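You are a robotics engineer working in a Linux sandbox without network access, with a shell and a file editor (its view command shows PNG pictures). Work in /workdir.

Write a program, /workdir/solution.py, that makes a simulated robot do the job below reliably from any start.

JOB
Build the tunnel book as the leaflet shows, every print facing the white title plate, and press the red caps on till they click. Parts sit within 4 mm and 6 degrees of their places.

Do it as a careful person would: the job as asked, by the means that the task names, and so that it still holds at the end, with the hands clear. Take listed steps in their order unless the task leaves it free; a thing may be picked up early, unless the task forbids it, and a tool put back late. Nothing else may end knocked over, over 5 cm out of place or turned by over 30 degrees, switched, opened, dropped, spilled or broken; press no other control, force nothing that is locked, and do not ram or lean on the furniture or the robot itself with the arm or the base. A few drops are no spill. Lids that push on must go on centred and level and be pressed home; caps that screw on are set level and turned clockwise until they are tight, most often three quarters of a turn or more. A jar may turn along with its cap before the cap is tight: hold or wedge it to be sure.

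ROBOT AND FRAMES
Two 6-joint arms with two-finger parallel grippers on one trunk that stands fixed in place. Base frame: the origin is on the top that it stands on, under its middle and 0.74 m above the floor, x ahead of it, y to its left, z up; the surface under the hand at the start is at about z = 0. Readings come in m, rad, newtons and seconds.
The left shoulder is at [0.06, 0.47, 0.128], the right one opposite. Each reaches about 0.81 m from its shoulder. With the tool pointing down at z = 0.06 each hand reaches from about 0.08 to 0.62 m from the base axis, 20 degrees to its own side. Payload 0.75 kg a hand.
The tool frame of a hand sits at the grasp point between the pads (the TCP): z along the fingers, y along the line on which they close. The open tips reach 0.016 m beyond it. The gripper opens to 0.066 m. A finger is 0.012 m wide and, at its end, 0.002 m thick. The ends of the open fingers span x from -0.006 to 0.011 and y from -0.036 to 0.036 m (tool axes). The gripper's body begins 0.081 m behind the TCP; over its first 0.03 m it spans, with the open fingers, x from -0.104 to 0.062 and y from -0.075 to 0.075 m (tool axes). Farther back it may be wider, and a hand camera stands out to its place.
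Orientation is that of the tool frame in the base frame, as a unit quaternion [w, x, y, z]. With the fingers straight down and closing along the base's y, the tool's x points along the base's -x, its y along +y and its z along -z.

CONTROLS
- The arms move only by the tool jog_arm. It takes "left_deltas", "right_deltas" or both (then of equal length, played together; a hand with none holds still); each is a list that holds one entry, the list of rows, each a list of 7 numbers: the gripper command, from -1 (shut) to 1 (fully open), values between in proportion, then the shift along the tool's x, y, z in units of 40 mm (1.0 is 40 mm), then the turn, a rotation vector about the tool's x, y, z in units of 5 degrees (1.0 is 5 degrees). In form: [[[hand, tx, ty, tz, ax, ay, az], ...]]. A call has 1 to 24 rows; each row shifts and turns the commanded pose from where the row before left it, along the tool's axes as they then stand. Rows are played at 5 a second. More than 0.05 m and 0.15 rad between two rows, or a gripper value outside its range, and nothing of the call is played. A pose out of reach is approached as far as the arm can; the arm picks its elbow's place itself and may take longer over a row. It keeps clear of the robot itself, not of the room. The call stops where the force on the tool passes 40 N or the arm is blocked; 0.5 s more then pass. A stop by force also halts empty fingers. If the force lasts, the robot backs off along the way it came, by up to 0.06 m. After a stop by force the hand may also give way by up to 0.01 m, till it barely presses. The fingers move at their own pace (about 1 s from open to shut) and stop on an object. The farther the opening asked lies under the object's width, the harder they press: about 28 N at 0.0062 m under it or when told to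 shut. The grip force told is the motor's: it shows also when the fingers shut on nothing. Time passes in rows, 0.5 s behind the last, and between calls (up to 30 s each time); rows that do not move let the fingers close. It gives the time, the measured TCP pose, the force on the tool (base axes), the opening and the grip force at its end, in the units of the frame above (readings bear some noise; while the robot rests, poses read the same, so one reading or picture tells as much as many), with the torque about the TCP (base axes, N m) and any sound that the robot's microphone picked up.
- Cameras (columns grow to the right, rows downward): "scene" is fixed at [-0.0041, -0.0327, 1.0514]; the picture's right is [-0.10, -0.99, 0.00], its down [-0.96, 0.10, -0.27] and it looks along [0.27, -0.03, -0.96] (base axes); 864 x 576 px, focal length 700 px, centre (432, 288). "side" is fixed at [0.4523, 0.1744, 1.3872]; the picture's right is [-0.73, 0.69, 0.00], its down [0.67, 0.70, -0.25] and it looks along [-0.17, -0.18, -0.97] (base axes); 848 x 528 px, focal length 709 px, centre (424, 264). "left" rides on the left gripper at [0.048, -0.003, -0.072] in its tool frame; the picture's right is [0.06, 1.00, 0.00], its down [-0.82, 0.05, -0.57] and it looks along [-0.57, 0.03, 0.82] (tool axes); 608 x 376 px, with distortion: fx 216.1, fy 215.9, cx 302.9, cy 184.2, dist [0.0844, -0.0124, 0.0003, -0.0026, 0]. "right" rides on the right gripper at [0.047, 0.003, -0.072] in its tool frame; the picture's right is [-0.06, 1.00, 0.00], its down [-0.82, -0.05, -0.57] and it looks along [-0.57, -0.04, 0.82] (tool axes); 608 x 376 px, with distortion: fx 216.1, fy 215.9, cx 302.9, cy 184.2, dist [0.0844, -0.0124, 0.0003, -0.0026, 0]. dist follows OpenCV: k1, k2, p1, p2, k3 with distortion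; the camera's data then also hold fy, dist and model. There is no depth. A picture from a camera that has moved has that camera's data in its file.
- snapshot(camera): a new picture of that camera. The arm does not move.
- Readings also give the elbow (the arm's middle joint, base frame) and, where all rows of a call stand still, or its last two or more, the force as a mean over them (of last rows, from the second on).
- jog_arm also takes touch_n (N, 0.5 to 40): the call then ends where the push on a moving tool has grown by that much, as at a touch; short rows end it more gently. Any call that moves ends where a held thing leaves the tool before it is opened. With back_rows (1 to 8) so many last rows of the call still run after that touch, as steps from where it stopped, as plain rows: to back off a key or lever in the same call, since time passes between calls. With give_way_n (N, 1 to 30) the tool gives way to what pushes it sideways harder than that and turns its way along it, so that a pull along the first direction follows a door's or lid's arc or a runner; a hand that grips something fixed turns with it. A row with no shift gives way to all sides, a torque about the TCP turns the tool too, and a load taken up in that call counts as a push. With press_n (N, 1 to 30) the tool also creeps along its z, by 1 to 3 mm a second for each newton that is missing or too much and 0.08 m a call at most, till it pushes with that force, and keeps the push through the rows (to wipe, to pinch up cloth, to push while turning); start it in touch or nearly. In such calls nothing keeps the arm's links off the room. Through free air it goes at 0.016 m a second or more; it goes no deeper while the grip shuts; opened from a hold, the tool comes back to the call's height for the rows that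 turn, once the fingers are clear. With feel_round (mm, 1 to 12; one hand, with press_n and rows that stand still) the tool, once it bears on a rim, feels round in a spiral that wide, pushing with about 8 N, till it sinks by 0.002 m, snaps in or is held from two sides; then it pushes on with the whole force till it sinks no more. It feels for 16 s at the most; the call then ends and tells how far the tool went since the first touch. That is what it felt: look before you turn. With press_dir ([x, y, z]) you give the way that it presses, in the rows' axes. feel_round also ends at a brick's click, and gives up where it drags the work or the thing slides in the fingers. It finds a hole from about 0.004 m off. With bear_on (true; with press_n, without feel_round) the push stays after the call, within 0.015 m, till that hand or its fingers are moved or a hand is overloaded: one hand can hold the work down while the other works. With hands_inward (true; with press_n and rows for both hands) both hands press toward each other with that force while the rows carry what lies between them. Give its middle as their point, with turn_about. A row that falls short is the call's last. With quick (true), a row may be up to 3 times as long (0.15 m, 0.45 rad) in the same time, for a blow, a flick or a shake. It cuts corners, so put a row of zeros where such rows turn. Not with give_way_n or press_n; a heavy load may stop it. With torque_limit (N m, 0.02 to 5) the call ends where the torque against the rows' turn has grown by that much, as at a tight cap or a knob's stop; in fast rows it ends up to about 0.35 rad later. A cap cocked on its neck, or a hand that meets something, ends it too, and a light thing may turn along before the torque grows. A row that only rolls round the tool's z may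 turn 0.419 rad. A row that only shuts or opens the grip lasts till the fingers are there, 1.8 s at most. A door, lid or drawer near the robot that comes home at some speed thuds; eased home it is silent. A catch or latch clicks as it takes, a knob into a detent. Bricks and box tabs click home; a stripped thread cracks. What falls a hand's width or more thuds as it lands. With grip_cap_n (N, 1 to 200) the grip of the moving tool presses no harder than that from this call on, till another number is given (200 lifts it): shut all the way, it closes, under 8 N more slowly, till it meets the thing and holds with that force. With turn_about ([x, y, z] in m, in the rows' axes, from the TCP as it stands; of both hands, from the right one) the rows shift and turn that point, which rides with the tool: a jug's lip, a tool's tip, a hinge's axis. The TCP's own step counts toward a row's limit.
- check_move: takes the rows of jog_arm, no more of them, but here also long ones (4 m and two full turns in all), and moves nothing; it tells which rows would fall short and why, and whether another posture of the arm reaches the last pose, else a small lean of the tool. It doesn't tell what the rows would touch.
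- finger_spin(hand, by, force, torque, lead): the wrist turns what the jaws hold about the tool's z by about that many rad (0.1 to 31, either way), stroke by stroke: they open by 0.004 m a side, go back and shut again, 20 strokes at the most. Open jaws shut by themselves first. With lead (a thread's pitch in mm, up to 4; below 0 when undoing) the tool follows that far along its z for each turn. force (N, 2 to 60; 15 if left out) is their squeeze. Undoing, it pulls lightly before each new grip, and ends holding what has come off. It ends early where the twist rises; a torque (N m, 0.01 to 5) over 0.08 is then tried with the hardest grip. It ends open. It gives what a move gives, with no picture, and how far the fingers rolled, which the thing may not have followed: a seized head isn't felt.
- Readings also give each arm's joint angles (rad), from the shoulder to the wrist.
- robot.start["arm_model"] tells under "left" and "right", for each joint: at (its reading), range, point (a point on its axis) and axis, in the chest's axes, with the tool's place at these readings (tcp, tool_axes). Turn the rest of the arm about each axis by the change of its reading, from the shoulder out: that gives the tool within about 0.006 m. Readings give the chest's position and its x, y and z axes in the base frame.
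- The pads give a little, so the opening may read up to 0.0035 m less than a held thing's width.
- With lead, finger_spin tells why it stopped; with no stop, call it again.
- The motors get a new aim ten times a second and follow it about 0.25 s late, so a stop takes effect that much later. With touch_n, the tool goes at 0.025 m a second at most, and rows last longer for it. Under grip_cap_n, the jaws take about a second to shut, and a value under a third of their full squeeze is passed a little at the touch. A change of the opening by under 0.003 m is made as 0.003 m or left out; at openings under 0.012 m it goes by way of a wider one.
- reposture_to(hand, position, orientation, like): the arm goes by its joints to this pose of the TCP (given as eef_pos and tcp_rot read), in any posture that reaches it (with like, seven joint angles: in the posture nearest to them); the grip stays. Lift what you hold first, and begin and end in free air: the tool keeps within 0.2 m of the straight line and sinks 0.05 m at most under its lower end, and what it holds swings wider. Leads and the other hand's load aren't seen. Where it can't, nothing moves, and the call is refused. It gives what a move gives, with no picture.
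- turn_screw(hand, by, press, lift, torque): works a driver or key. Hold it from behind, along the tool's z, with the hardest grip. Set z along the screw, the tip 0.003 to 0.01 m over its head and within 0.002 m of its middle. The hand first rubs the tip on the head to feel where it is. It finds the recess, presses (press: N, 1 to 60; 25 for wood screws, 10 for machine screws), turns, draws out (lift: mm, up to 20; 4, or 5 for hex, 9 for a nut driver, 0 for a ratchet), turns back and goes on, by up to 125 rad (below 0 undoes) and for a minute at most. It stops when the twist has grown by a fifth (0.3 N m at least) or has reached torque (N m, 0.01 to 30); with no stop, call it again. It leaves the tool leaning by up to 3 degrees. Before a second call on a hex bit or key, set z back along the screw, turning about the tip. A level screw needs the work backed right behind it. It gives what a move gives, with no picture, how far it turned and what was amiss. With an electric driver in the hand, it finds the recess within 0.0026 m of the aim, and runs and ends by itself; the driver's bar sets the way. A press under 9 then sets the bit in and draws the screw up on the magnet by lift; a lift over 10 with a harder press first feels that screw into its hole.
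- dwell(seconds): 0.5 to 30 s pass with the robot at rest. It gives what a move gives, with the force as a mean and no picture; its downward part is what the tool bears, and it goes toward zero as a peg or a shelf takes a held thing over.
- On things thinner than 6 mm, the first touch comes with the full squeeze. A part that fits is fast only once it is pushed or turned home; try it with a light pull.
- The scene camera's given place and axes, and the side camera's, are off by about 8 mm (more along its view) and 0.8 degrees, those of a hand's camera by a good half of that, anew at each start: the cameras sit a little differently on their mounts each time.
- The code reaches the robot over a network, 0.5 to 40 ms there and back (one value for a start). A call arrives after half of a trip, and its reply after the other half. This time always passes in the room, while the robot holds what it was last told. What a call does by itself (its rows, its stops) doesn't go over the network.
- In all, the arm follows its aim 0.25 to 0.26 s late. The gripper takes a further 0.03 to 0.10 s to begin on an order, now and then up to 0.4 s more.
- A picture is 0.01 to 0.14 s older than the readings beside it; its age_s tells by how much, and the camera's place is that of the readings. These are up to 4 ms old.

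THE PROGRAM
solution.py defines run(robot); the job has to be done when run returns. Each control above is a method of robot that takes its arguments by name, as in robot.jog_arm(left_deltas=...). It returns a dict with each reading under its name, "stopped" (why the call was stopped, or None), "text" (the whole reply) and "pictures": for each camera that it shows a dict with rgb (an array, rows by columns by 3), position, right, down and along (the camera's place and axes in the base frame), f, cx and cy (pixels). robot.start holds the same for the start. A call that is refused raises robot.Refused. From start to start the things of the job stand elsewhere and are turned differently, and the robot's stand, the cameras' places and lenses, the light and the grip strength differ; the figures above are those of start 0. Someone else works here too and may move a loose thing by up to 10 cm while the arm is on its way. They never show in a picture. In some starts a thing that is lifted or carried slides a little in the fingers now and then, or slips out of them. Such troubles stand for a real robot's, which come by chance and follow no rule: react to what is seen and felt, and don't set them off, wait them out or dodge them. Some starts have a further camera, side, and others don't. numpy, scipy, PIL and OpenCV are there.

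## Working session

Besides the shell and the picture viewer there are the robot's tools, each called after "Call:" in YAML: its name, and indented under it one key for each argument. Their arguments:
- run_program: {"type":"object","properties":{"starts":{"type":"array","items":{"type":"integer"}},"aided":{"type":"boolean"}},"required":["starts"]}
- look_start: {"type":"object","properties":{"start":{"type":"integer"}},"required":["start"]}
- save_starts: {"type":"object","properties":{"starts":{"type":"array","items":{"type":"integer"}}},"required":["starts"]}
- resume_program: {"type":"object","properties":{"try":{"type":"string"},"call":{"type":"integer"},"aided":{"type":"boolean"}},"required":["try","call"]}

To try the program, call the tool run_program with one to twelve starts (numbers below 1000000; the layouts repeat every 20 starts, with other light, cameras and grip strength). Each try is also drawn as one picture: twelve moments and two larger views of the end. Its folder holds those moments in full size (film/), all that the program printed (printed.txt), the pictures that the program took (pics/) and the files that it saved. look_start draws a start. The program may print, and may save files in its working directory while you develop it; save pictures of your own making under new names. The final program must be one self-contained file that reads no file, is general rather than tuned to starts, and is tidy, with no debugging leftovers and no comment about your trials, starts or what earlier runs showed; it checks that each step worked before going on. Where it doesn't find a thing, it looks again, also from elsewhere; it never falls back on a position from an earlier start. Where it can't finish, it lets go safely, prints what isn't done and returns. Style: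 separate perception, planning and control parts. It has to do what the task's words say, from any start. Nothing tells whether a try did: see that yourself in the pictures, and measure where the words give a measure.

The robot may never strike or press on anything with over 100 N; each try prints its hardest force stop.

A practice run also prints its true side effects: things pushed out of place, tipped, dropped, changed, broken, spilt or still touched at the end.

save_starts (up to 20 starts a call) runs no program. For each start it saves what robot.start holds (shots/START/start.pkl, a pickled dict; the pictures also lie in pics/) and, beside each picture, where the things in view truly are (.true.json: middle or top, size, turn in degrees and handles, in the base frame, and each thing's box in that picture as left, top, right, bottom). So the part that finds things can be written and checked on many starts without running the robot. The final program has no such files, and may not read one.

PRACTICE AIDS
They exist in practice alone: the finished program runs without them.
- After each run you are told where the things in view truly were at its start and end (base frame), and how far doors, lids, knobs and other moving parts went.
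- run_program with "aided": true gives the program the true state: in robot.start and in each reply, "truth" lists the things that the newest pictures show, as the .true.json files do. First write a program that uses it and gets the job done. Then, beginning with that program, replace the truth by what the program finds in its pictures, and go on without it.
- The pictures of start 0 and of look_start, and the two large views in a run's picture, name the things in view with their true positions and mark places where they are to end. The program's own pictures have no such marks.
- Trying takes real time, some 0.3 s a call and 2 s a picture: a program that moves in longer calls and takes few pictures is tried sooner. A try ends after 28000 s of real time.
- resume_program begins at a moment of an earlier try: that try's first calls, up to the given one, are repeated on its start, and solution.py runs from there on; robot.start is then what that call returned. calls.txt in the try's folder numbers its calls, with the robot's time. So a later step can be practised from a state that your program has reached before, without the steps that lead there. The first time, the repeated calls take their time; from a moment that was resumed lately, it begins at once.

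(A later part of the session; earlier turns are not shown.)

```bash
cd /workdir && cat src/d_plan.py
```

```text
# ======================================================================================
# Planning: the hand's shape, what stands in its way, and paths between poses
# ======================================================================================

OPEN, TIP = 0.066, 0.016
HAND_BLOCKS = [((-0.030, -0.075, -0.105), (0.030, 0.075, -0.075)), ((-0.030, -0.030, -0.230), (0.030, 0.030, -0.105)),
               ((0.030, -0.014, -0.095), (0.062, 0.014, -0.062)), ((-0.108, -0.024, -0.137), (-0.030, 0.024, -0.096))]
FINGER_SECTIONS = [(TIP, -0.006, 0.006, 0.002), (-0.05, -0.007, 0.028, 0.020), (-0.075, -0.008, 0.020, 0.025)]
LINK_RADIUS = 0.035
TABLE = ((-1.0, -1.0, -0.1), (1.0, 1.0, 0.0))
LEAFLET = moved(Pose((0.21, 0, 0), turn(0.5 * Y)), box_between((0, -0.22, 0), (0.15, 0.22, 0.33)))
TRUNK = [((-0.052, -0.052, 0), (0.052, 0.052, 0.05)), ((-0.05, -0.042, 0), (0.042, 0.042, 0.11)),
         ((-0.15, -0.03, 0), (0.03, 0.03, 1.1))]


def lattice(low, high, spacing):
    """Points on the faces of a block."""
    axes = [np.linspace(a, b, int(np.ceil((b - a) / spacing)) + 1) for a, b in zip(low, high)]
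    points = np.stack(np.meshgrid(*axes, indexing="ij"), -1).reshape(-1, 3)
    return points[((points == low) | (points == high)).any(1)]


def finger_points():
    """Points on the finger of the +y side, when shut; its sections give z, both ends in x, and the thickness."""
    depths, *sizes = np.array(FINGER_SECTIONS[::-1]).T
    sections = [(z, *(np.interp(z, depths, size) for size in sizes)) for z in np.arange(TIP, depths[0], -0.006)]
    return np.array([(x, y, z) for z, back, front, thickness in sections
                     for x in np.linspace(back, front, 5) for y in (0, thickness)])


FINGER, HAND = finger_points(), np.concatenate([lattice(*block, 0.013) for block in HAND_BLOCKS])


def fingers(opening):
    return [(FINGER + Y * opening / 2) * (1, side, 1) for side in (-1, 1)]


def hand_points(opening):
    return np.concatenate(fingers(opening) + [HAND])


def link_boxes(calibration, q):
    """The upper arm and the forearm."""
    joints = calibration.kit().inverse()(calibration.chain.frames(q)[1][[1, 2, 4]])
    boxes = []
    for a, b in zip(joints, joints[1:]):
        along = unit(b - a)
        across = unit(np.cross(Z, along))
        half = np.array([np.linalg.norm(b - a) / 2, 0, 0]) + LINK_RADIUS
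        boxes.append(Box(Pose((a + b) / 2, np.c_[along, across, np.cross(along, across)]), half))
    return boxes


def arm_boxes(calibration, q):
    blocks = HAND_BLOCKS + [((-0.028, -0.055, -0.075), (0.028, 0.055, TIP))]
    return link_boxes(calibration, q) + [moved(calibration.tool(q), box_between(*block)) for block in blocks]


def gap(points, boxes, limit=0.05):
    """The least distance from any of the points to any of the boxes, up to a limit."""
    least = limit
    for pose, half in boxes:
        beyond = np.abs((points - pose.p) @ pose.R) - half
        farthest = np.maximum(np.maximum(beyond[:, 0], beyond[:, 1]), beyond[:, 2])
        near = farthest < least
        if near.any():
            least = min(least, (np.linalg.norm(np.maximum(beyond[near], 0), axis=1) + np.minimum(farthest[near], 0)).min())
    return least


def joint_line(q0, q1, pace=0.08):
    count = int(np.abs((q1 - q0) / (1, 1, 1, 1.6, 1.6, 1.6)).max() / pace) + 1
    return [q0 + (q1 - q0) * k / count for k in range(1, count + 1)]


def tool_line(calibration, q, goal, pace=0.025):
    """Joint angles along a straight move of the tool, or None."""
    start = calibration.tool(q)
    step = start.step_to(goal)
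    count = int(max(np.linalg.norm(step[:3]), 0.25 * np.linalg.norm(step[3:])) / pace) + 1
    path = []
    for k in range(1, count + 1):
        before, q = q, calibration.solve(start.nudged(step * k / count), q)
        if q is None or np.abs(q - before).max() > 1:
            return None
        path.append(q)
    return path


class Part:
    """A piece of the kit, and where it was last seen."""

    def __init__(self, kind, pose, name=None):
        self.kind, self.pose, self.name = kind, pose, name or kind
        self.built = self.snapped = False

    def box(self):
        return moved(self.pose, box_between(*BLOCKS[self.kind]))

    def middle(self):
        return self.box().pose.p

    def points(self):
        return lattice(*BLOCKS[self.kind], 0.01)


class World:
    """What stands where, as boxes in the kit frame."""

    def __init__(self, arms):
        self.arms = arms
        self.parts = [Part("card", Pose((x, RACK_Y, FLOOR_Z))) for x in RACK_X]
        self.parts += [Part("pillar", Pose((x, HOLDER_Y, FLOOR_Z))) for x in np.roll(HOLDER_X, -1)]

    def other(self, arm):
        return self.arms[arm is self.arms[0]]

    def nearest_arm(self, place):
        return self.arms[int(place[1] < 0)]

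    def of_kind(self, kind, built):
        return [part for part in self.parts if part.kind == kind and part.built == built]

    def standing(self, arm, *without):
        """The fixtures, the trunk and the parts that no hand holds."""
        absent = without + tuple(arm.load for arm in self.arms)
        tops = [box_between((*low[:2], high[2] - 0.0002), high) for low, high in (BASE, HOLDER, RACK)]
        return ([box_between(*block) for block in (FENCE, BASE, HOLDER, RACK)] + tops + [LEAFLET]
                + [moved(arm.calibration.kit().inverse(), box_between(*block)) for block in TRUNK]
                + [part.box() for part in self.parts if part not in absent])

    def around(self, arm, *without):
        """All that may be in the way of an arm or its camera, but for board and table."""
        other = self.other(arm)
        return self.standing(arm, *without) + arm_boxes(other.calibration, other.q)

    def empty(self, kind, places):
        """Those slots (x) or holes (x, y) of the base in which no part stands."""
        taken = [part.pose.p for part in self.of_kind(kind, True)]
        return [place for place in places if all(np.abs(p[:np.size(place)] - place).max() > 0.01 for p in taken)]


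FLOORS = [box_between(*block) for block in (TABLE, BOARD)]
SUNK_FLOORS = [moved(Pose(-0.004 * Z), box) for box in FLOORS]
FINISHED_BOOK = box_between((-0.086, -0.084, 0), (0.086, 0.084, CAP_Z + CAP_HEIGHT))


class Room:
    """The free room of one arm with what it carries, among a set of obstacles."""

    LINK = lattice((-1, -1, -1), (1, 1, 1), 0.7)

    def __init__(self, calibration, points, obstacles):
        self.calibration, self.points, self.obstacles = calibration, points, obstacles + FLOORS

    def clearance(self, q):
        forearm = link_boxes(self.calibration, q)[1]
        return gap(np.r_[self.calibration.tool(q)(self.points), forearm.pose(self.LINK * forearm.half)], self.obstacles)

    def free(self, a, b, least):
        """Whether the straight way of the joints between two postures keeps its distance."""
        return all(self.clearance(q) >= least for q in joint_line(a, b, 0.035))

    def raised(self, q, lift):
        """A path up by so much, drawn in towards the shoulder if the arm's reach needs it."""
        tool = self.calibration.tool(q)
        inward = unit((self.calibration.kit().inverse()(self.calibration.chain.points[0]) - tool.p) * (1, 1, 0))
        for back in (0, 0.4, 0.8):
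            path = tool_line(self.calibration, q, tool.shifted(lift * (Z + back * inward))) if lift else [q]
            if path:
                return path
        return None

    def over_the_top(self, start, goal, least):
        """The lowest way up, across and down, as three legs; or None."""
        heights = [self.calibration.tool(q).p[2] for q in (start, goal)]
        for level in (0, 0.08, 0.13, 0.18, 0.215, 0.25, 0.29, 0.34):
            up, down = (self.raised(q, max(0, level - height)) for q, height in zip((start, goal), heights))
            if up and down and min(map(self.clearance, up + down)) >= 0.6 * least:
                if self.free(up[-1], down[-1], min(0.02, 0.9 * self.clearance(up[-1]), 0.9 * self.clearance(down[-1]))
                             if level else 0.02) and min(self.clearance(up[-1]), self.clearance(down[-1])) > 0.012:
                    return [up, joint_line(up[-1], down[-1]), down[-2::-1] + [goal]]
        return None

    def detour(self, start, goal, least):
        """A way by random postures, grown from both ends until they meet; or None."""
        chance = np.random.default_rng(0)
        trees = [[[start]], [[goal]]]
        for count in range(400):
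            tree, far = trees[count % 2], trees[1 - count % 2]
            route = tree[chance.integers(len(tree))]
            q = route[-1] + chance.normal(size=6) * chance.choice((0.05, 0.15, 0.3))
            if not (self.calibration.chain.allows(q) and self.clearance(q) > 1.5 * least and self.free(route[-1], q, least)):
                continue
            tree.append(route + [q])
            nearest = min(far, key=lambda other: np.abs(other[-1] - q).sum())
            if self.free(q, nearest[-1], least):
                stops = (tree[-1] + nearest[::-1])[::1 - 2 * (count % 2)]
                legs = []
                while len(stops) > 1:
                    k = max(k for k in range(1, len(stops)) if k == 1 or self.free(stops[0], stops[k], least))
                    legs.append(joint_line(stops[0], stops[k], 0.04))
                    stops = stops[k:]
                return legs
        return None

    def path(self, start, goal):
        """Joint angles from one posture to another that keep their distance, with a halt at each corner; or None."""
        least = min(0.012, self.clearance(start) - 0.001, self.clearance(goal) - 0.001)
        legs = self.over_the_top(start, goal, least) or self.detour(start, goal, least)
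        return legs and [q for leg in legs for q in leg + leg[-1:] * (len(leg) > 1)]


def ease(arm, tool, opening, obstacles, rise=0.04):
    """How comfortably an arm holds its tool at a pose and rises from it: 1 at best, 0 where it can't."""
    if tool.R[2, 2] > -0.68:
        return 0.0
    q = arm.calibration.solve(tool)
    top = q if q is None else arm.calibration.solve(tool.shifted(rise * Z), q)
    if top is None or abs(top[5] - q[5]) > 1:
        return 0.0
    tips = tool(np.concatenate(fingers(opening)))
    if gap(tips, FLOORS) < 0.0005:
        return 0.0
    tips = np.concatenate([tips + lift * rise * Z for lift in (0, 0.5, 1)])
    body = Room(arm.calibration, HAND, obstacles)
    return max(0.0, min(1.0, gap(tips, obstacles + SUNK_FLOORS) / 0.0055, min(body.clearance(q), body.clearance(top)) / 0.016,
                        (top[2] - 0.2) / 0.35, (3.1 - abs(q[5])) / 0.25))


def viewpoints(arm, target, distance, azimuths, obstacles):
    """Tool poses from which the camera looks down on a point, above the fingers in its picture; the best first."""
    found = []
    for farther, lean in [(farther, lean) for farther in (0, 0.04, 0.09) for lean in (10, 25, 40)]:
        for azimuth in azimuths:
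            axes = leaning(azimuth, lean)
            sight = axes @ arm.calibration.mount.R @ unit((0, -0.47, 1))
            tool = Pose(target - (distance + farther) * sight - axes @ arm.calibration.mount.p, axes)
            if not hidden(target - (distance + farther) * sight, np.array([target]), obstacles)[0]:
                if ease(arm, tool, OPEN, obstacles, 0) > 0.9 and gap(tool(hand_points(OPEN)), obstacles + FLOORS) > 0.012:
                    roll = abs(arm.calibration.solve(tool)[5] - arm.q[5])
                    found.append((25 * farther + lean / 15 + 0.2 * roll, tool))
        if len(found) > 3:
            break
    return [tool for _, tool in sorted(found, key=lambda entry: entry[0])]


# --------------------------------------------------------------------------------------
# Grasps, and transfers of the loose parts
# --------------------------------------------------------------------------------------

WIDTHS = {"card": 2 * CARD_HALF[0], "pillar": 2 * PILLAR_RADIUS, "rail": 2 * RAIL_HALF[1], "cap": 2 * CAP_RADIUS}
OPENINGS = {"card": 0.020, "pillar": 0.032, "rail": 0.044, "cap": 0.030}
RISES = {"card": 0.04, "pillar": 0.10, "rail": 0.04, "cap": 0.04}
SPINS = {kind: [Pose(R=turn(Z * angle)) for angle in np.radians(np.arange(0, 360, pace))]
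         for kind, pace in (("pillar", 15), ("rail", 180), ("cap", 20))}
Transfer = namedtuple("Transfer", "ease arm part grasp source place")


def tip_grasp(lean, along=0.0, spare=0.002):
    """The tool's pose on a low part that it holds by its fingertips, which end just above the part's bottom."""
    axes = leaning(0, lean)
    height = spare + 0.004 * abs(axes[2, 2]) + 0.006 * abs(axes[2, 0]) if abs(lean) < 45 else 0.008
    return Pose((along, 0, height) - axes[:, 2] * (TIP - 0.004), axes)


def stem_grasp(lean, depth):
    """The tool's pose low on a pillar, whose axis passes so far beyond the TCP; the camera sees the foot from the side."""
    axes = leaning(0, -lean)
    return Pose(0.038 * Z - depth * axes[:, 2], axes)


def drag_direction(arm, place, tilt, obstacles):
    """The way in which to tilt and drag a pillar at its hole: as nearly round the shoulder as there is room for."""
    radial = unit((place.p - arm.shoulder) * (1, 1, 0))
    points = arm.shape()
    points = points[(place @ arm.held.inverse())(points)[:, 2] > place.p[2] + 0.02]

    def room(angle):
        tilted = Pose((*place.p[:2], BASE_Z), turn(np.cross(Z, turn(Z * angle) @ radial) * tilt) @ place.R)
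        tool = tilted @ arm.held.inverse()
        q = arm.calibration.solve(tool, arm.q)
        return -1 if q is None else min(0.006, Room(arm.calibration, points, obstacles).clearance(q)) - 0.003 * abs(np.cos(angle))

    return turn(Z * max(np.radians((90, -90, 65, -65, 115, -115)), key=room)) @ radial


FITTING_GRASPS = {"pillar": [stem_grasp(35, 0.006)], "rail": [tip_grasp(lean) for lean in (0, 15, 30)],
                  "cap": [tip_grasp(lean, spare=0.003) for lean in (0, 15, 25, 35)]}
CARRYING_GRASPS = {"pillar": FITTING_GRASPS["pillar"],
                   "rail": [tip_grasp(lean, along, spare) for spare in (0.002, 0.004) for along in (0, 0.025, -0.025)
                            for lean in (0, 15, 30, -15)],
                   "cap": [tip_grasp(lean) for lean in (0, 20, 35, -20, 50, -50, 140, -140, 90, 70, 110, 180)]}


class Mover:
    """Works out how a loose part gets to its seat: at once, or by way of a place on the table in front of the board."""

    GOOD, FAIR = 0.85, 0.3

    def __init__(self, world, part):
        self.world, self.part, self.kind = world, part, part.kind
        self.known = {}

    def best(self, arm, grasp, poses, extra=()):
        """The easiest of some poses of the part for a grasp, with its ease."""
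        key = (arm.side, id(grasp), len(extra), np.array([np.c_[pose.R, pose.p] for pose in poses]).tobytes())
            bearers = self.world.of_kind("pillar", True) + self.world.of_kind("rail", True) if poses[0].p[2] > RAIL_Z + 0.004 else []
            obstacles = self.world.standing(arm, self.part, *bearers) + list(extra)
            level = [pose for pose in poses if self.kind == "rail" or abs(pose.R[2, 1]) < 0.1]
            eases = [ease(arm, pose @ grasp, OPENINGS[self.kind], obstacles) for pose in level]
            rolls = [abs(arm.calibration.solve(pose @ grasp)[5]) if value else 0 for pose, value in zip(level, eases)]
            slants = [abs(np.sin(2 * np.arccos(np.clip(pose.R[2, 2], -1, 1)))) for pose in level]
            choice = np.argmax(eases - 0.01 * np.array(rolls) - 0.3 * np.array(slants)) if level else None
            self.known[key] = (eases[choice], level[choice]) if level else (0.0, None)

    def transfer(self, grasps, source, places, extra=()):
        """The first good transfer by either arm from a pose to one of the places, else the best that is fair."""
        fair = []
        for grasp in grasps:
            for arm in sorted(self.world.arms, key=lambda arm: np.linalg.norm(arm.shoulder - places[0].p)):
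                taking, spun = self.best(arm, grasp, [source @ spin for spin in SPINS[self.kind]], extra)
                if taking >= self.FAIR:
                    giving, place = self.best(arm, grasp, places)
                    fair.append(Transfer(min(taking, giving), arm, self.part, grasp, spun, place))
                    if fair[-1].ease >= self.GOOD:
                        return fair[-1]
        return max((transfer for transfer in fair if transfer.ease >= self.FAIR), key=lambda t: t.ease, default=None)

    def direct(self, source, seat, extra=()):
        if source.R[2, 2] < 0.995:
            return None
        return self.transfer(FITTING_GRASPS[self.kind], source, [seat @ spin for spin in SPINS[self.kind]], extra)

    def spots(self):
        """Free places for the part on the table in front of the board."""
        arm = self.world.arms[0]
        obstacles = self.world.standing(arm, self.part) + [box_between(*BOARD)]
        middle = arm.calibration.kit().inverse().p[1]
        if self.kind == "rail":
            spots = [Pose((x, middle + y, 0), turn(Z * np.pi / 2)) for y in (0.03, 0.06, 0, 0.09, -0.04, -0.08, -0.15)
                     for x in (-0.185, -0.2, -0.175)]
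        else:
            spots = [Pose((x, middle + y, 0)) for y in (-0.13, -0.17, 0.15, 0.19, 0.11, -0.09, -0.05, 0.05, 0, -0.21)
                     for x in (-0.185, -0.225)]
        return [spot for spot in spots if gap(spot(self.part.points()), obstacles) > 0.017]

    def settings(self, rest):
        """Poses in which to let go of the part so that it comes to rest as given."""
        tilts = np.radians((0, 10, -10) if self.kind == "cap" else (0,))
        return [(rest @ spin @ Pose(R=turn(Y * tilt))).shifted(Z * (0.0005 + 0.01 * abs(tilt)))
                for tilt in tilts for spin in SPINS[self.kind]]

    def relay(self, seat):
        """A transfer that brings the part nearer to a pose from which it can be fitted; or None."""
        grasps, source = CARRYING_GRASPS[self.kind], self.part.pose
        spots = [spot for spot in self.spots() if np.linalg.norm(spot.p - source.p) > 0.01 or source.R[2, 2] < 0.9]
        for least in (self.GOOD, self.FAIR):
            for spot in spots:
                there = self.transfer(grasps, source, self.settings(spot))
                onward = there and self.direct(spot, seat)
                if onward and onward.ease >= least:
                    return there
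        if source.R[2, 2] > 0.9 or self.kind != "cap":
            return next(filter(None, (self.transfer(grasps, source, self.settings(spot)) for spot in spots)), None)
        for spot in spots:
            for azimuth in range(0, 360, 45):
                lying = cap_resting(spot.p, heading(azimuth))
                there = self.transfer(grasps, source, self.settings(lying))
                onward = there and self.transfer(grasps, lying, self.settings(spot))
                if onward and onward.ease >= self.GOOD:
                    return there
        return None
```

```bash
cd /workdir && cat src/e_control.py
```

```text
# ======================================================================================
# Control: one arm, steered by its joints through the friction of its motors
# ======================================================================================

class Trouble(Exception):
    """A step didn't go as it should."""


class Arm:
    """Moves one arm to true poses in the kit frame, works its gripper and takes its pictures."""

    ROW_SHIFT, ROW_TURN, MAX_ROWS = 0.04, np.radians(5), 24
    STIFFNESS = np.array([120.0, 125.0, 190.0, 12.0, 25.0, 15.0])
    PAD_GIVE = 0.0013

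    def __init__(self, robot, side):
        self.robot, self.side = robot, side
        self.chain = Chain(robot.start, side)
        self.read(robot.start)
        picture = robot.start["pictures"].get(side) or robot.snapshot(camera=side)["pictures"][side]
        axes = np.array([picture["right"], picture["down"], picture["along"]]).T
        mount = self.chain.pose(self.q).inverse() @ Pose(picture["position"], nearest_rotation(axes))
        self.calibration = Calibration(self.chain, mount)
        self.aim = self.q.copy()
        self.offset = np.zeros(6)
        self.grip = 1.0
        self.load = self.held = None

    def read(self, reply):
        """Take in the readings; the tool's place sharpens the rounded joint angles."""
        q = np.array(reply[self.side + "_joint angles"])[Chain.USED]
        tool, jacobian = self.chain.jacobian(q)
        rows = jacobian[:3]
        miss = np.array(reply[self.side + "_eef_pos"]) - tool.p
        self.q = q + rows.T @ np.linalg.solve(rows @ rows.T + 0.03 * np.eye(3), miss)
        self.opening = reply[self.side + "_opening"]
        self.force = np.array(reply[self.side + "_ft_force"])
        self.text = reply["text"]

    @property
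    def tool(self):
        return self.calibration.tool(self.q)

    @property
    def shoulder(self):
        return self.calibration.kit().inverse()(self.chain.points[0])

    def shape(self):
        """Points on the hand and on what it carries, in the tool's frame."""
        points = hand_points(self.opening)
        return np.r_[points, self.held(self.load.points())] if self.load else points

    def holds(self, kind):
        return max(0.0005, WIDTHS[kind] - 0.0038) < self.opening < WIDTHS[kind] + 0.002

    def leverage(self, q):
        """The lever (m) with which the weights of wrist and hand bear on the shoulder."""
        tool, points, axes = self.chain.frames(q)
        return np.cross(points[4] + tool((0, 0, -0.11)) - 2 * points[1], -Z) @ axes[1]

    def droop(self, q):
        """How far the joints come to rest from their aims, friction aside."""
        return self.offset + 1e-3 * np.array([0, 31 * self.leverage(q) - 5.5, 7, -2, 0, 0])

    def friction(self, q):
        """How far the joints trail their aims."""
        return 1e-3 * np.array([2.6, 5.5 + 15 * self.leverage(q), 8.2, 2.6, 4.1, 3.0])

    def synchronise(self):
        """Give the motors a known aim that holds the arm where it stands."""
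        like = np.zeros(7)
        like[Chain.USED] = self.aim = self.q - self.droop(self.q)
        here = self.chain.pose(self.aim)
        x, y, z, w = Rotation.from_matrix(here.R).as_quat()
        try:
            self.read(self.robot.reposture_to(hand=self.side, position=here.p.tolist(), orientation=[w, x, y, z],
                                              like=like.tolist()))
        except self.robot.Refused as refusal:
            dbg('refused', refusal)
            return

    def play(self, aims):
        """Send the motors through these joint aims, one row each."""
        rows, last = [], self.chain.pose(self.aim)
        for aim in aims:
            step = last.step_to(self.chain.pose(aim))
            pieces = int(max(np.linalg.norm(step[:3]) / 0.048, np.linalg.norm(step[3:]) / 0.145)) + 1
            for _ in range(pieces):
                shift, twist = step[:3] @ last.R / pieces, step[3:] @ last.R / pieces
                rows.append([self.grip, *(shift / self.ROW_SHIFT).tolist(), *(twist / self.ROW_TURN).tolist()])
                last = last.nudged(step / pieces)
        self.heard = ""
        for first in range(0, len(rows), self.MAX_ROWS):
            reply = self.robot.jog_arm(**{self.side + "_deltas": [rows[first:first + self.MAX_ROWS]]})
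            self.read(reply)
            self.heard += reply["text"]
            0 and dbg([l for l in reply['text'].split('\n') if not l.startswith(('left', 'right', 'chest', 'time'))])
            if reply["stopped"] or "out of reach" in reply["text"]:
                self.synchronise()
                raise Trouble(f"the {self.side} arm stopped: {reply['stopped'] or 'out of reach'}")
        self.aim = np.array(aims[-1])

    def follow(self, path, free=True):
        """Drive the joints along a path, leading each by its friction. In free air, learn from the miss."""
        if not path or any(q is None for q in path):
            raise Trouble(f"the {self.side} arm has no way there")
        aims, reached, heading = [], self.q.copy(), np.zeros(6)
        for q in path:
            moving = np.abs(q - reached) > 1e-3
            heading[moving] = np.sign(q - reached)[moving]
            reached[moving] = q[moving]
            aims.append(q - self.droop(q) + heading * self.friction(q))
        self.play(aims + aims[-1:] * (len(path) > 1))
        if free:
            self.offset += 0.5 * np.clip(self.q - path[-1], -0.015, 0.015)

    def slide(self, goal, pace=0.025, free=True):
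        self.follow(tool_line(self.calibration, self.q, goal, pace), free)

    def guide(self, poses):
        """Lead the held part through these poses, in touch with the work."""
        self.follow([self.calibration.solve(pose @ self.held.inverse(), self.q) for pose in poses], False)

    def settle(self, goal, points, tolerance, tries=6):
        """Bring these points of the tool to where they are at the goal, within a tolerance along each axis."""
        for count in range(tries):
            if (np.abs(self.tool(points) - goal(points)) < tolerance).all():
                break
            self.follow([self.calibration.solve(goal, self.q)])
        dbg('    settled', count, ((self.tool(points) - goal(points)) * 1e3).ravel())

    def turn_for(self, joint, point, shift):
        """The turn of a single joint that moves a point of the tool along a shift by its length."""
        nudge = np.eye(6)[joint] * 1e-3
        return nudge * (shift @ shift) / (shift @ (self.calibration.tool(self.q + nudge)(point) - self.tool(point)))

    def swing(self, point, shift):
        """Drag a point of the tool sideways by the shoulder's turn alone, so that it keeps its height."""
        sweep = self.turn_for(0, point, shift)
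        self.play([self.aim + sweep * share + np.sign(sweep) * self.friction(self.q) for share in (0.25, 0.5, 0.75, 1)])

    def tap(self, point, level, shift):
        """Tap a point of the tool on a surface, step by step along a shift, until it sinks in; tells whether it did.

        Only the shoulder's two joints move, so that the friction of the others doesn't scatter the taps.
        """
        down, sweep = self.turn_for(1, point, -0.001 * Z), self.turn_for(0, point, shift)
        aim, moving = self.aim.copy(), np.sign(down + sweep) * self.friction(self.q)
        aim[:2] = (self.q - self.droop(self.q) + moving)[:2]
        self.play([aim + down * k for k in (2, 4, 6)])
        low = self.aim + down * (1000 * (self.tool(point)[2] - level) + 5)
        high = low - 11 * down - 2 * np.sign(down) * self.friction(self.q)
        for share in np.arange(0, 1.01, 0.0008 / np.linalg.norm(shift)):
            self.play([aim + sweep * share for aim in (high, high, low - 6 * down, low - 3 * down, low)][2 * (share == 0):])
            dbg('    tap', self.tool(point) * 1e3)
            if self.tool(point)[2] < level - 0.0026:
                return True
        self.play([high + sweep] * 2)
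        return False

    def press(self):
        """Push the load down ever harder by the shoulder, with the other joints held; tells whether it snapped home."""
        q, trim = self.q, np.zeros(6)
        tool, jacobian = self.chain.jacobian(q)
        levers = -jacobian.T @ np.r_[Z, np.cross(tool.R @ self.held.p, Z)]
        resting = q - self.droop(q) + np.clip(20 * levers, -1, 1) * self.friction(q)
        for force in np.arange(2.5, 33, 2.5):
            self.play([resting + levers * force / self.STIFFNESS + trim] * 2)
            dbg('  push', force, (self.tool.p - self.calibration.tool(q).p) * 1e3, self.force, (self.q - q) * 1e3, 'snap' in self.heard)
            snapped = "snap" in self.heard or "click" in self.heard
            if snapped or np.linalg.norm(self.force) > 35:
                break
            trim += 0.8 * (q - self.q) * (1, 0, 1, 1, 1, 1)
        self.play([self.aim + (self.q - self.droop(self.q) - self.aim) * share for share in (0.5, 1, 1)])
        return snapped

    def feel_round(self):
        """Let the robot search, pressing down, for a hole on whose rim the load stands."""
        down = self.chain.pose(self.aim).R.T @ -Z
        self.read(self.robot.jog_arm(**{self.side + "_deltas": [[[self.grip] + [0] * 6] * 10]},
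                                     press_n=5, feel_round=4, press_dir=down.tolist()))
        self.synchronise()

    def set_opening(self, width):
        grip = float(np.clip(2 * width / OPEN - 1, -1, 1))
        if grip != self.grip:
            self.grip = grip
            self.play([self.aim])

    def look(self):
        picture = self.robot.snapshot(camera=self.side)["pictures"][self.side]
        view = View(picture, self.calibration.camera(self.q))
        self.blank_fingers(view)
        return view

    def blank_fingers(self, view):
        sections = self.tool(np.reshape(fingers(self.opening + self.PAD_GIVE * bool(self.load)), (2, -1, 10, 3)))
        view.blank_out([finger[k:k + 2].reshape(-1, 3) for finger in sections for k in range(11)], 2)
```

```bash
cd /workdir && sed -n 1,290p src/f_job.py
```

```text
# ======================================================================================
# The job
# ======================================================================================

class Workshop:
    """Both arms in the room: getting about, calibrating and finding things."""

    CALIBRATION_TOUR = [((0.0, 0.03, 0.2), 90, 35), ((0.06, 0.06, 0.18), 70, 40), ((-0.05, 0.0, 0.18), 100, 45),
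                        ((-0.03, 0.1, 0.19), 120, 15), ((-0.03, 0.08, 0.17), 170, 5), ((-0.01, 0.09, 0.17), 200, 10),
                        ((0.0, 0.1, 0.17), 230, 10), ((0.03, 0.2, 0.2), 100, 35), ((-0.04, 0.15, 0.2), 60, 50)]
    SURVEYS = [[(-0.03, -0.45), (-0.03, -0.30), (-0.03, -0.14)], [(0.12, -0.36), (0.12, -0.16), (-0.14, -0.10)],
               [(0.10, 0.22), (-0.12, 0.26)], [(0.10, -0.55), (-0.08, -0.58)]]
    COUNTS = {"rail": 2, "cap": 4}

    def __init__(self, robot):
        self.left, self.right = Arm(robot, "left"), Arm(robot, "right")
        self.world = World([self.left, self.right])

    def sided(self, arm, place, azimuth=90, lean=35):
        """A tool pose that is given for the left arm, mirrored for the right one."""
        sign = 1 if arm is self.left else -1
        return Pose(np.multiply(place, (1, sign, 1)), leaning(-sign * azimuth, lean))

    def way(self, arm, goal):
        q = arm.calibration.solve(goal)
        room = Room(arm.calibration, arm.shape(), self.world.around(arm))
        return room.path(arm.q, q) if q is not None and room.clearance(q) > 0.001 else None

    def go(self, arm, goal):
        """Move to a pose by a free way; the other arm makes room if it has to."""
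        path = self.way(arm, goal)
        if not path and self.park(self.world.other(arm)):
            path = self.way(arm, goal)
        dbg('  go', arm.side, goal.p * 1e3, path and len(path))
        arm.follow(path)

    def park(self, arm):
        """Take an arm out of the other's way; tells whether it had to move."""
        home = self.sided(arm, (-0.03, 0.33, 0.24), 90, 20)
        away = np.linalg.norm(arm.tool.p - home.p) > 0.02
        if away:
            arm.follow(self.way(arm, home))
        return away

    def openings(self):
        """The base's empty slots and holes."""
        return self.world.empty("card", SLOT_X), self.world.empty("pillar", HOLES)

    def screens(self, arm, *without):
        """What may hide things from an arm's camera."""
        loads = [moved(each.tool @ each.held, box_between(*BLOCKS[each.load.kind]))
                 for each in self.world.arms if each.load and each.load not in without]
        return self.world.around(arm, *without) + loads

    def locate(self, arm, view=None):
        """Take a picture and improve the arm's calibration by the fixtures in it; gives the view, or None."""
        view, calibration = view or arm.look(), arm.calibration
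        view.pose = calibration.camera(arm.q)
        doubt, boxes = calibration.camera_doubt(arm.q), self.screens(arm)
        slots, holes = self.openings()
        blur = np.sqrt(np.trace(doubt[:3, :3])) / 0.25 * view.focal[0]
        reaches = [reach for reach in (10, 7, 5, 3, 2) if reach < 3 + 4 * blur]
        fit_camera(view, lambda eye: fixture_outline(eye, (), holes), boxes, np.linalg.inv(doubt), reaches)
        fit = fit_camera(view, lambda eye: fixture_outline(eye, slots, holes), boxes, trust(0.005, 0.03), (2, 1.5, 1.5))
        dbg('  locate', arm.side, fit.agreeing, fit.tried, calibration.camera(arm.q).step_to(fit.pose) * 1e3)
        keep(view)
        if fit.agreeing < max(50, 0.55 * fit.tried):
            return None
        calibration.add(arm.q, fit)
        return view

    def spread_arms(self):
        for arm in self.world.arms:
            arm.synchronise()
            arm.slide(Pose(self.sided(arm, (0.27, 0.33, 0.25)).p, arm.tool.R))

    def calibrate(self, arm):
        """Find the kit from above, then tour round it to learn the arm's errors."""
        for place in ((0.32, 0.06, 0.25), (0.29, 0.11, 0.28), (0.34, 0.12, 0.24)):
            arm.calibration.restart(Pose())
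            arm.follow(joint_line(arm.q, arm.calibration.solve(self.sided(arm, place, 100, 35))))
            view = arm.look()
            kit = search_kit(view)
            for each in (arm, self.world.other(arm)):
                if not each.calibration.sightings:
                    each.calibration.restart(kit)
            if self.locate(arm, view):
                break
        else:
            raise Trouble("the kit wasn't found")
        for stop in self.CALIBRATION_TOUR:
            tool = self.sided(arm, *stop)
            if ease(arm, tool, OPEN, self.world.around(arm), 0) > 0.3 and abs(arm.calibration.solve(tool)[5] - arm.q[5]) < 2.8:
                self.go(arm, tool)
                self.locate(arm)
        if len(arm.calibration.sightings) < 5:
            raise Trouble(f"the {arm.side} arm couldn't be calibrated")
        self.park(arm)

    def name_cards(self):
        """Tell the cards in the rack by the colours of their prints."""
        readings = []
        for place, azimuth, lean in (((-0.12, 0.23, 0.19), 180, 0), ((-0.14, 0.25, 0.21), 170, 5), ((-0.13, 0.2, 0.18), 190, 0)):
            self.go(self.left, Pose(place, leaning(azimuth, lean)))
            view = self.left.look()
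            readings.append(read_prints(self.locate(self.left, view) or view, self.screens(self.left)))
            dbg('prints', readings[-1][0], readings[-1][1])
            if readings[-1][1] < 0.25:
                break
        slots, _ = min(readings, key=lambda reading: reading[1])
        for name, slot in zip(PRINTS, slots):
            self.world.of_kind("card", False)[slot].name = name

    def missing(self, kind):
        return self.COUNTS[kind] - sum(part.kind == kind for part in self.world.parts)

    def find_loose_parts(self):
        """Look over board and table until both rails and all four caps are known."""
        for survey in self.SURVEYS:
            if not (self.missing("rail") or self.missing("cap")):
                break
            views = []
            for x, y in survey:
                arm = self.left if y > 0 else self.right
                tool = self.sided(arm, (x, abs(y), 0.25))
                if ease(arm, tool, OPEN, self.world.standing(arm), 0) > 0:
                    arm.set_opening(OPEN)
                    self.go(arm, tool)
                    view = arm.look()
                    views.append(self.locate(arm, view) or view)
            floor = Floor(views, self.world.standing(self.right))
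            for flat in floor.rails() if self.missing("rail") else ():
                self.inspect("rail", flat)
            for middle in floor.caps() if self.missing("cap") else ():
                self.inspect("cap", Pose(middle))
        if self.missing("rail") or self.missing("cap"):
            raise Trouble("not all rails and caps were found")

    def inspect(self, kind, near):
        """Look closely at a place where a loose part seems to be, and take note of it if it's there."""
        if not self.missing(kind):
            return
        yaw = np.degrees(np.arctan2(near.R[1, 0], near.R[0, 0]))
        distance, azimuths = (0.14, (yaw + 90, yaw - 90)) if kind == "rail" else (0.12, range(0, 360, 30))
        target = np.r_[near.p[:2], floor_under(near.p) + 0.008]
        tries = 0
        for arm in (self.right, self.left) if near.p[1] < 0.05 else (self.left, self.right):
            for tool in viewpoints(arm, target, distance, azimuths, self.world.standing(arm))[:2 - tries]:
                tries += 1
                arm.set_opening(OPEN)
                self.go(arm, tool)
                view, boxes = arm.look(), self.screens(arm)
                fit = see_rail(view, near, boxes) if kind == "rail" else see_cap(view, target, boxes)
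                dbg('inspect', kind, near.p * 1e3, '->', fit.pose.p * 1e3, fit.pose.R[:, 2], fit.agreeing, fit.tried)
                keep(view, part=fit.pose, kind=kind)
                if convincing(fit):
                    self.world.parts.append(Part(kind, fit.pose))
                    return
            if tries == 2:
                return


class Builder(Workshop):
    """Takes the parts and builds the book, step by step."""

    CARD_GRASP = Pose((0, 0, 0.101), leaning(-90, 37))
    CARD_WATCH = Pose((-0.14, -0.12, 0.09), leaning(220, -15))
    RISE = 0.04

    def __init__(self, robot):
        super().__init__(robot)
        self.finished = 0

    def steps(self):
        steps = [("spreading the arms", self.spread_arms),
                 ("calibrating the left arm", lambda: self.calibrate(self.left)),
                 ("reading the cards", self.name_cards),
                 ("parking", lambda: self.park(self.left)),
                 ("calibrating the right arm", lambda: self.calibrate(self.right)),
                 ("finding rails and caps", self.find_loose_parts),
                 ("laying out rails and caps", self.lay_out)]
        steps += [(f"the {name} card", lambda name=name, x=x: self.insert_card(name, x)) for name, x in zip(PRINTS, SLOT_X)]
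        steps += [(f"pillar {k + 1}", self.insert_pillar) for k in range(4)]
        steps += [(f"rail {k + 1}", self.fit_rail) for k in range(2)]
        steps += [(f"cap {k + 1}", self.fit_cap) for k in range(4)]
        return steps + [("pressing the caps", self.press_caps)]

    def build(self):
        steps = self.steps()
        for label, step in steps[self.finished:STOP]:
            for attempt in range(5):
                try:
                    dbg('STEP', self.finished, label, attempt)
                    step()
                    break
                except Trouble as trouble:
                    dbg('TROUBLE', trouble)
                    checkpoint(f't{ncall()}', self)
                    reason = trouble
                    self.recover()
            else:
                print(f"Stopped: {reason}. Not done: " + ", ".join(label for label, _ in steps[self.finished:]))
                return
            self.finished += 1
            checkpoint(self.finished, self)
        for arm in self.world.arms:
            self.park(arm)

    def recover(self):
        for arm in self.world.arms:
            if arm.load and not arm.holds(arm.load.kind):
                dbg('LOST', arm.load.name, arm.opening)
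                part, arm.load = arm.load, None
                if part.kind in self.COUNTS:
                    self.world.parts.remove(part)
                else:
                    raise RuntimeError('dropped')

    # ---------------------------------------------------------------- taking and leaving

    def grip(self, arm, part, grasp):
        """Look for a part at its place, and shut the fingers on it."""
        arm.set_opening(OPENINGS[part.kind])
        self.go(arm, (part.pose @ grasp).shifted(RISES[part.kind] * Z))
        if part.kind != "card":
            view = arm.look()
            fit = see_again(view, part.kind, part.pose, self.screens(arm, part))
            dbg('  before', part.name, fit.agreeing, fit.tried, part.pose.step_to(fit.pose) * 1e3)
            keep(view, part=fit.pose, kind=part.kind)
            if not convincing(fit):
                self.world.parts.remove(part)
                raise Trouble(f"a {part.kind} isn't where it was")
            part.pose = fit.pose
        tool, tip = part.pose @ grasp, [Z * TIP]
        arm.slide(tool.shifted(0.6 * self.RISE * Z))
        arm.settle(tool.shifted(0.6 * self.RISE * Z), tip, 0.0015)
        arm.slide(tool, 0.008, False)
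        arm.settle(tool, tip, 0.001, 3)
        if arm.tool.p[2] > tool.p[2] + 0.003:
            arm.slide(tool.shifted(self.RISE * Z), free=False)
            raise Trouble(f"the fingers met something at a {part.kind}")
        arm.set_opening(0)
        dbg('  gripped', arm.opening * 1e3)
        if not arm.holds(part.kind):
            arm.set_opening(OPENINGS[part.kind])
            arm.slide(tool.shifted(self.RISE * Z), free=False)
            raise Trouble(f"a {part.kind} wasn't gripped")
        arm.load, arm.held = part, squared(arm.tool.inverse() @ part.pose)

    def take(self, arm, part, grasp):
        """Grip a part and lift it clear."""
        self.grip(arm, part, grasp)
        arm.slide(arm.tool.shifted(0.024 * Z), 0.008, False)
        arm.slide((part.pose @ grasp).shifted(self.RISE * Z))
        if not arm.holds(part.kind):
            raise Trouble(f"a {part.kind} slipped out")

    def leave(self, arm, pose, opening=None):
        """Let go of the load, which then rests at a pose, and rise from it."""
        part, tool = arm.load, arm.tool
        arm.load, part.pose = None, pose
        arm.set_opening(opening or OPENINGS[part.kind])
        arm.slide(tool.shifted(RISES[part.kind] * Z), 0.012, False)

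    def weigh(self, arm, views=None):
        """See how the load sits in the hand; gives its pose."""
        if not arm.holds(arm.load.kind):
            raise Trouble(f"a {arm.load.kind} slipped out")
        views = views or [arm.look()]
        fit = see_in_hand(views, arm.tool, arm.load.kind, arm.held, self.world.standing(arm))
        dbg('  in hand', fit.agreeing, fit.tried, (arm.tool @ arm.held).step_to(fit.pose) * 1e3, 'at', fit.pose.p * 1e3)
        keep(views[-1], part=fit.pose, kind=arm.load.kind, tool=arm.tool)
        if convincing(fit, 0.5):
            arm.held = arm.tool.inverse() @ fit.pose
        return arm.tool @ arm.held

    def sight(self, arm, observer=None):
        """See the load in the hand and the base below it; gives the base's pose as the arm has to take it."""
        views = [arm.look()]
        keep(views[0], part=arm.tool @ arm.held, kind=arm.load.kind, tool=arm.tool)
        base = see_base(views[0], *self.openings(), self.screens(arm))
        dbg('  base', Pose().step_to(base) * 1e3)
        if observer:
            views.append(observer.look())
            seen = see_base(views[1], *self.openings(), self.screens(observer))
            dbg('  base seen', Pose().step_to(seen) * 1e3)
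            views[1].pose = base @ seen.inverse() @ views[1].pose
            arm.blank_fingers(views[1])
```

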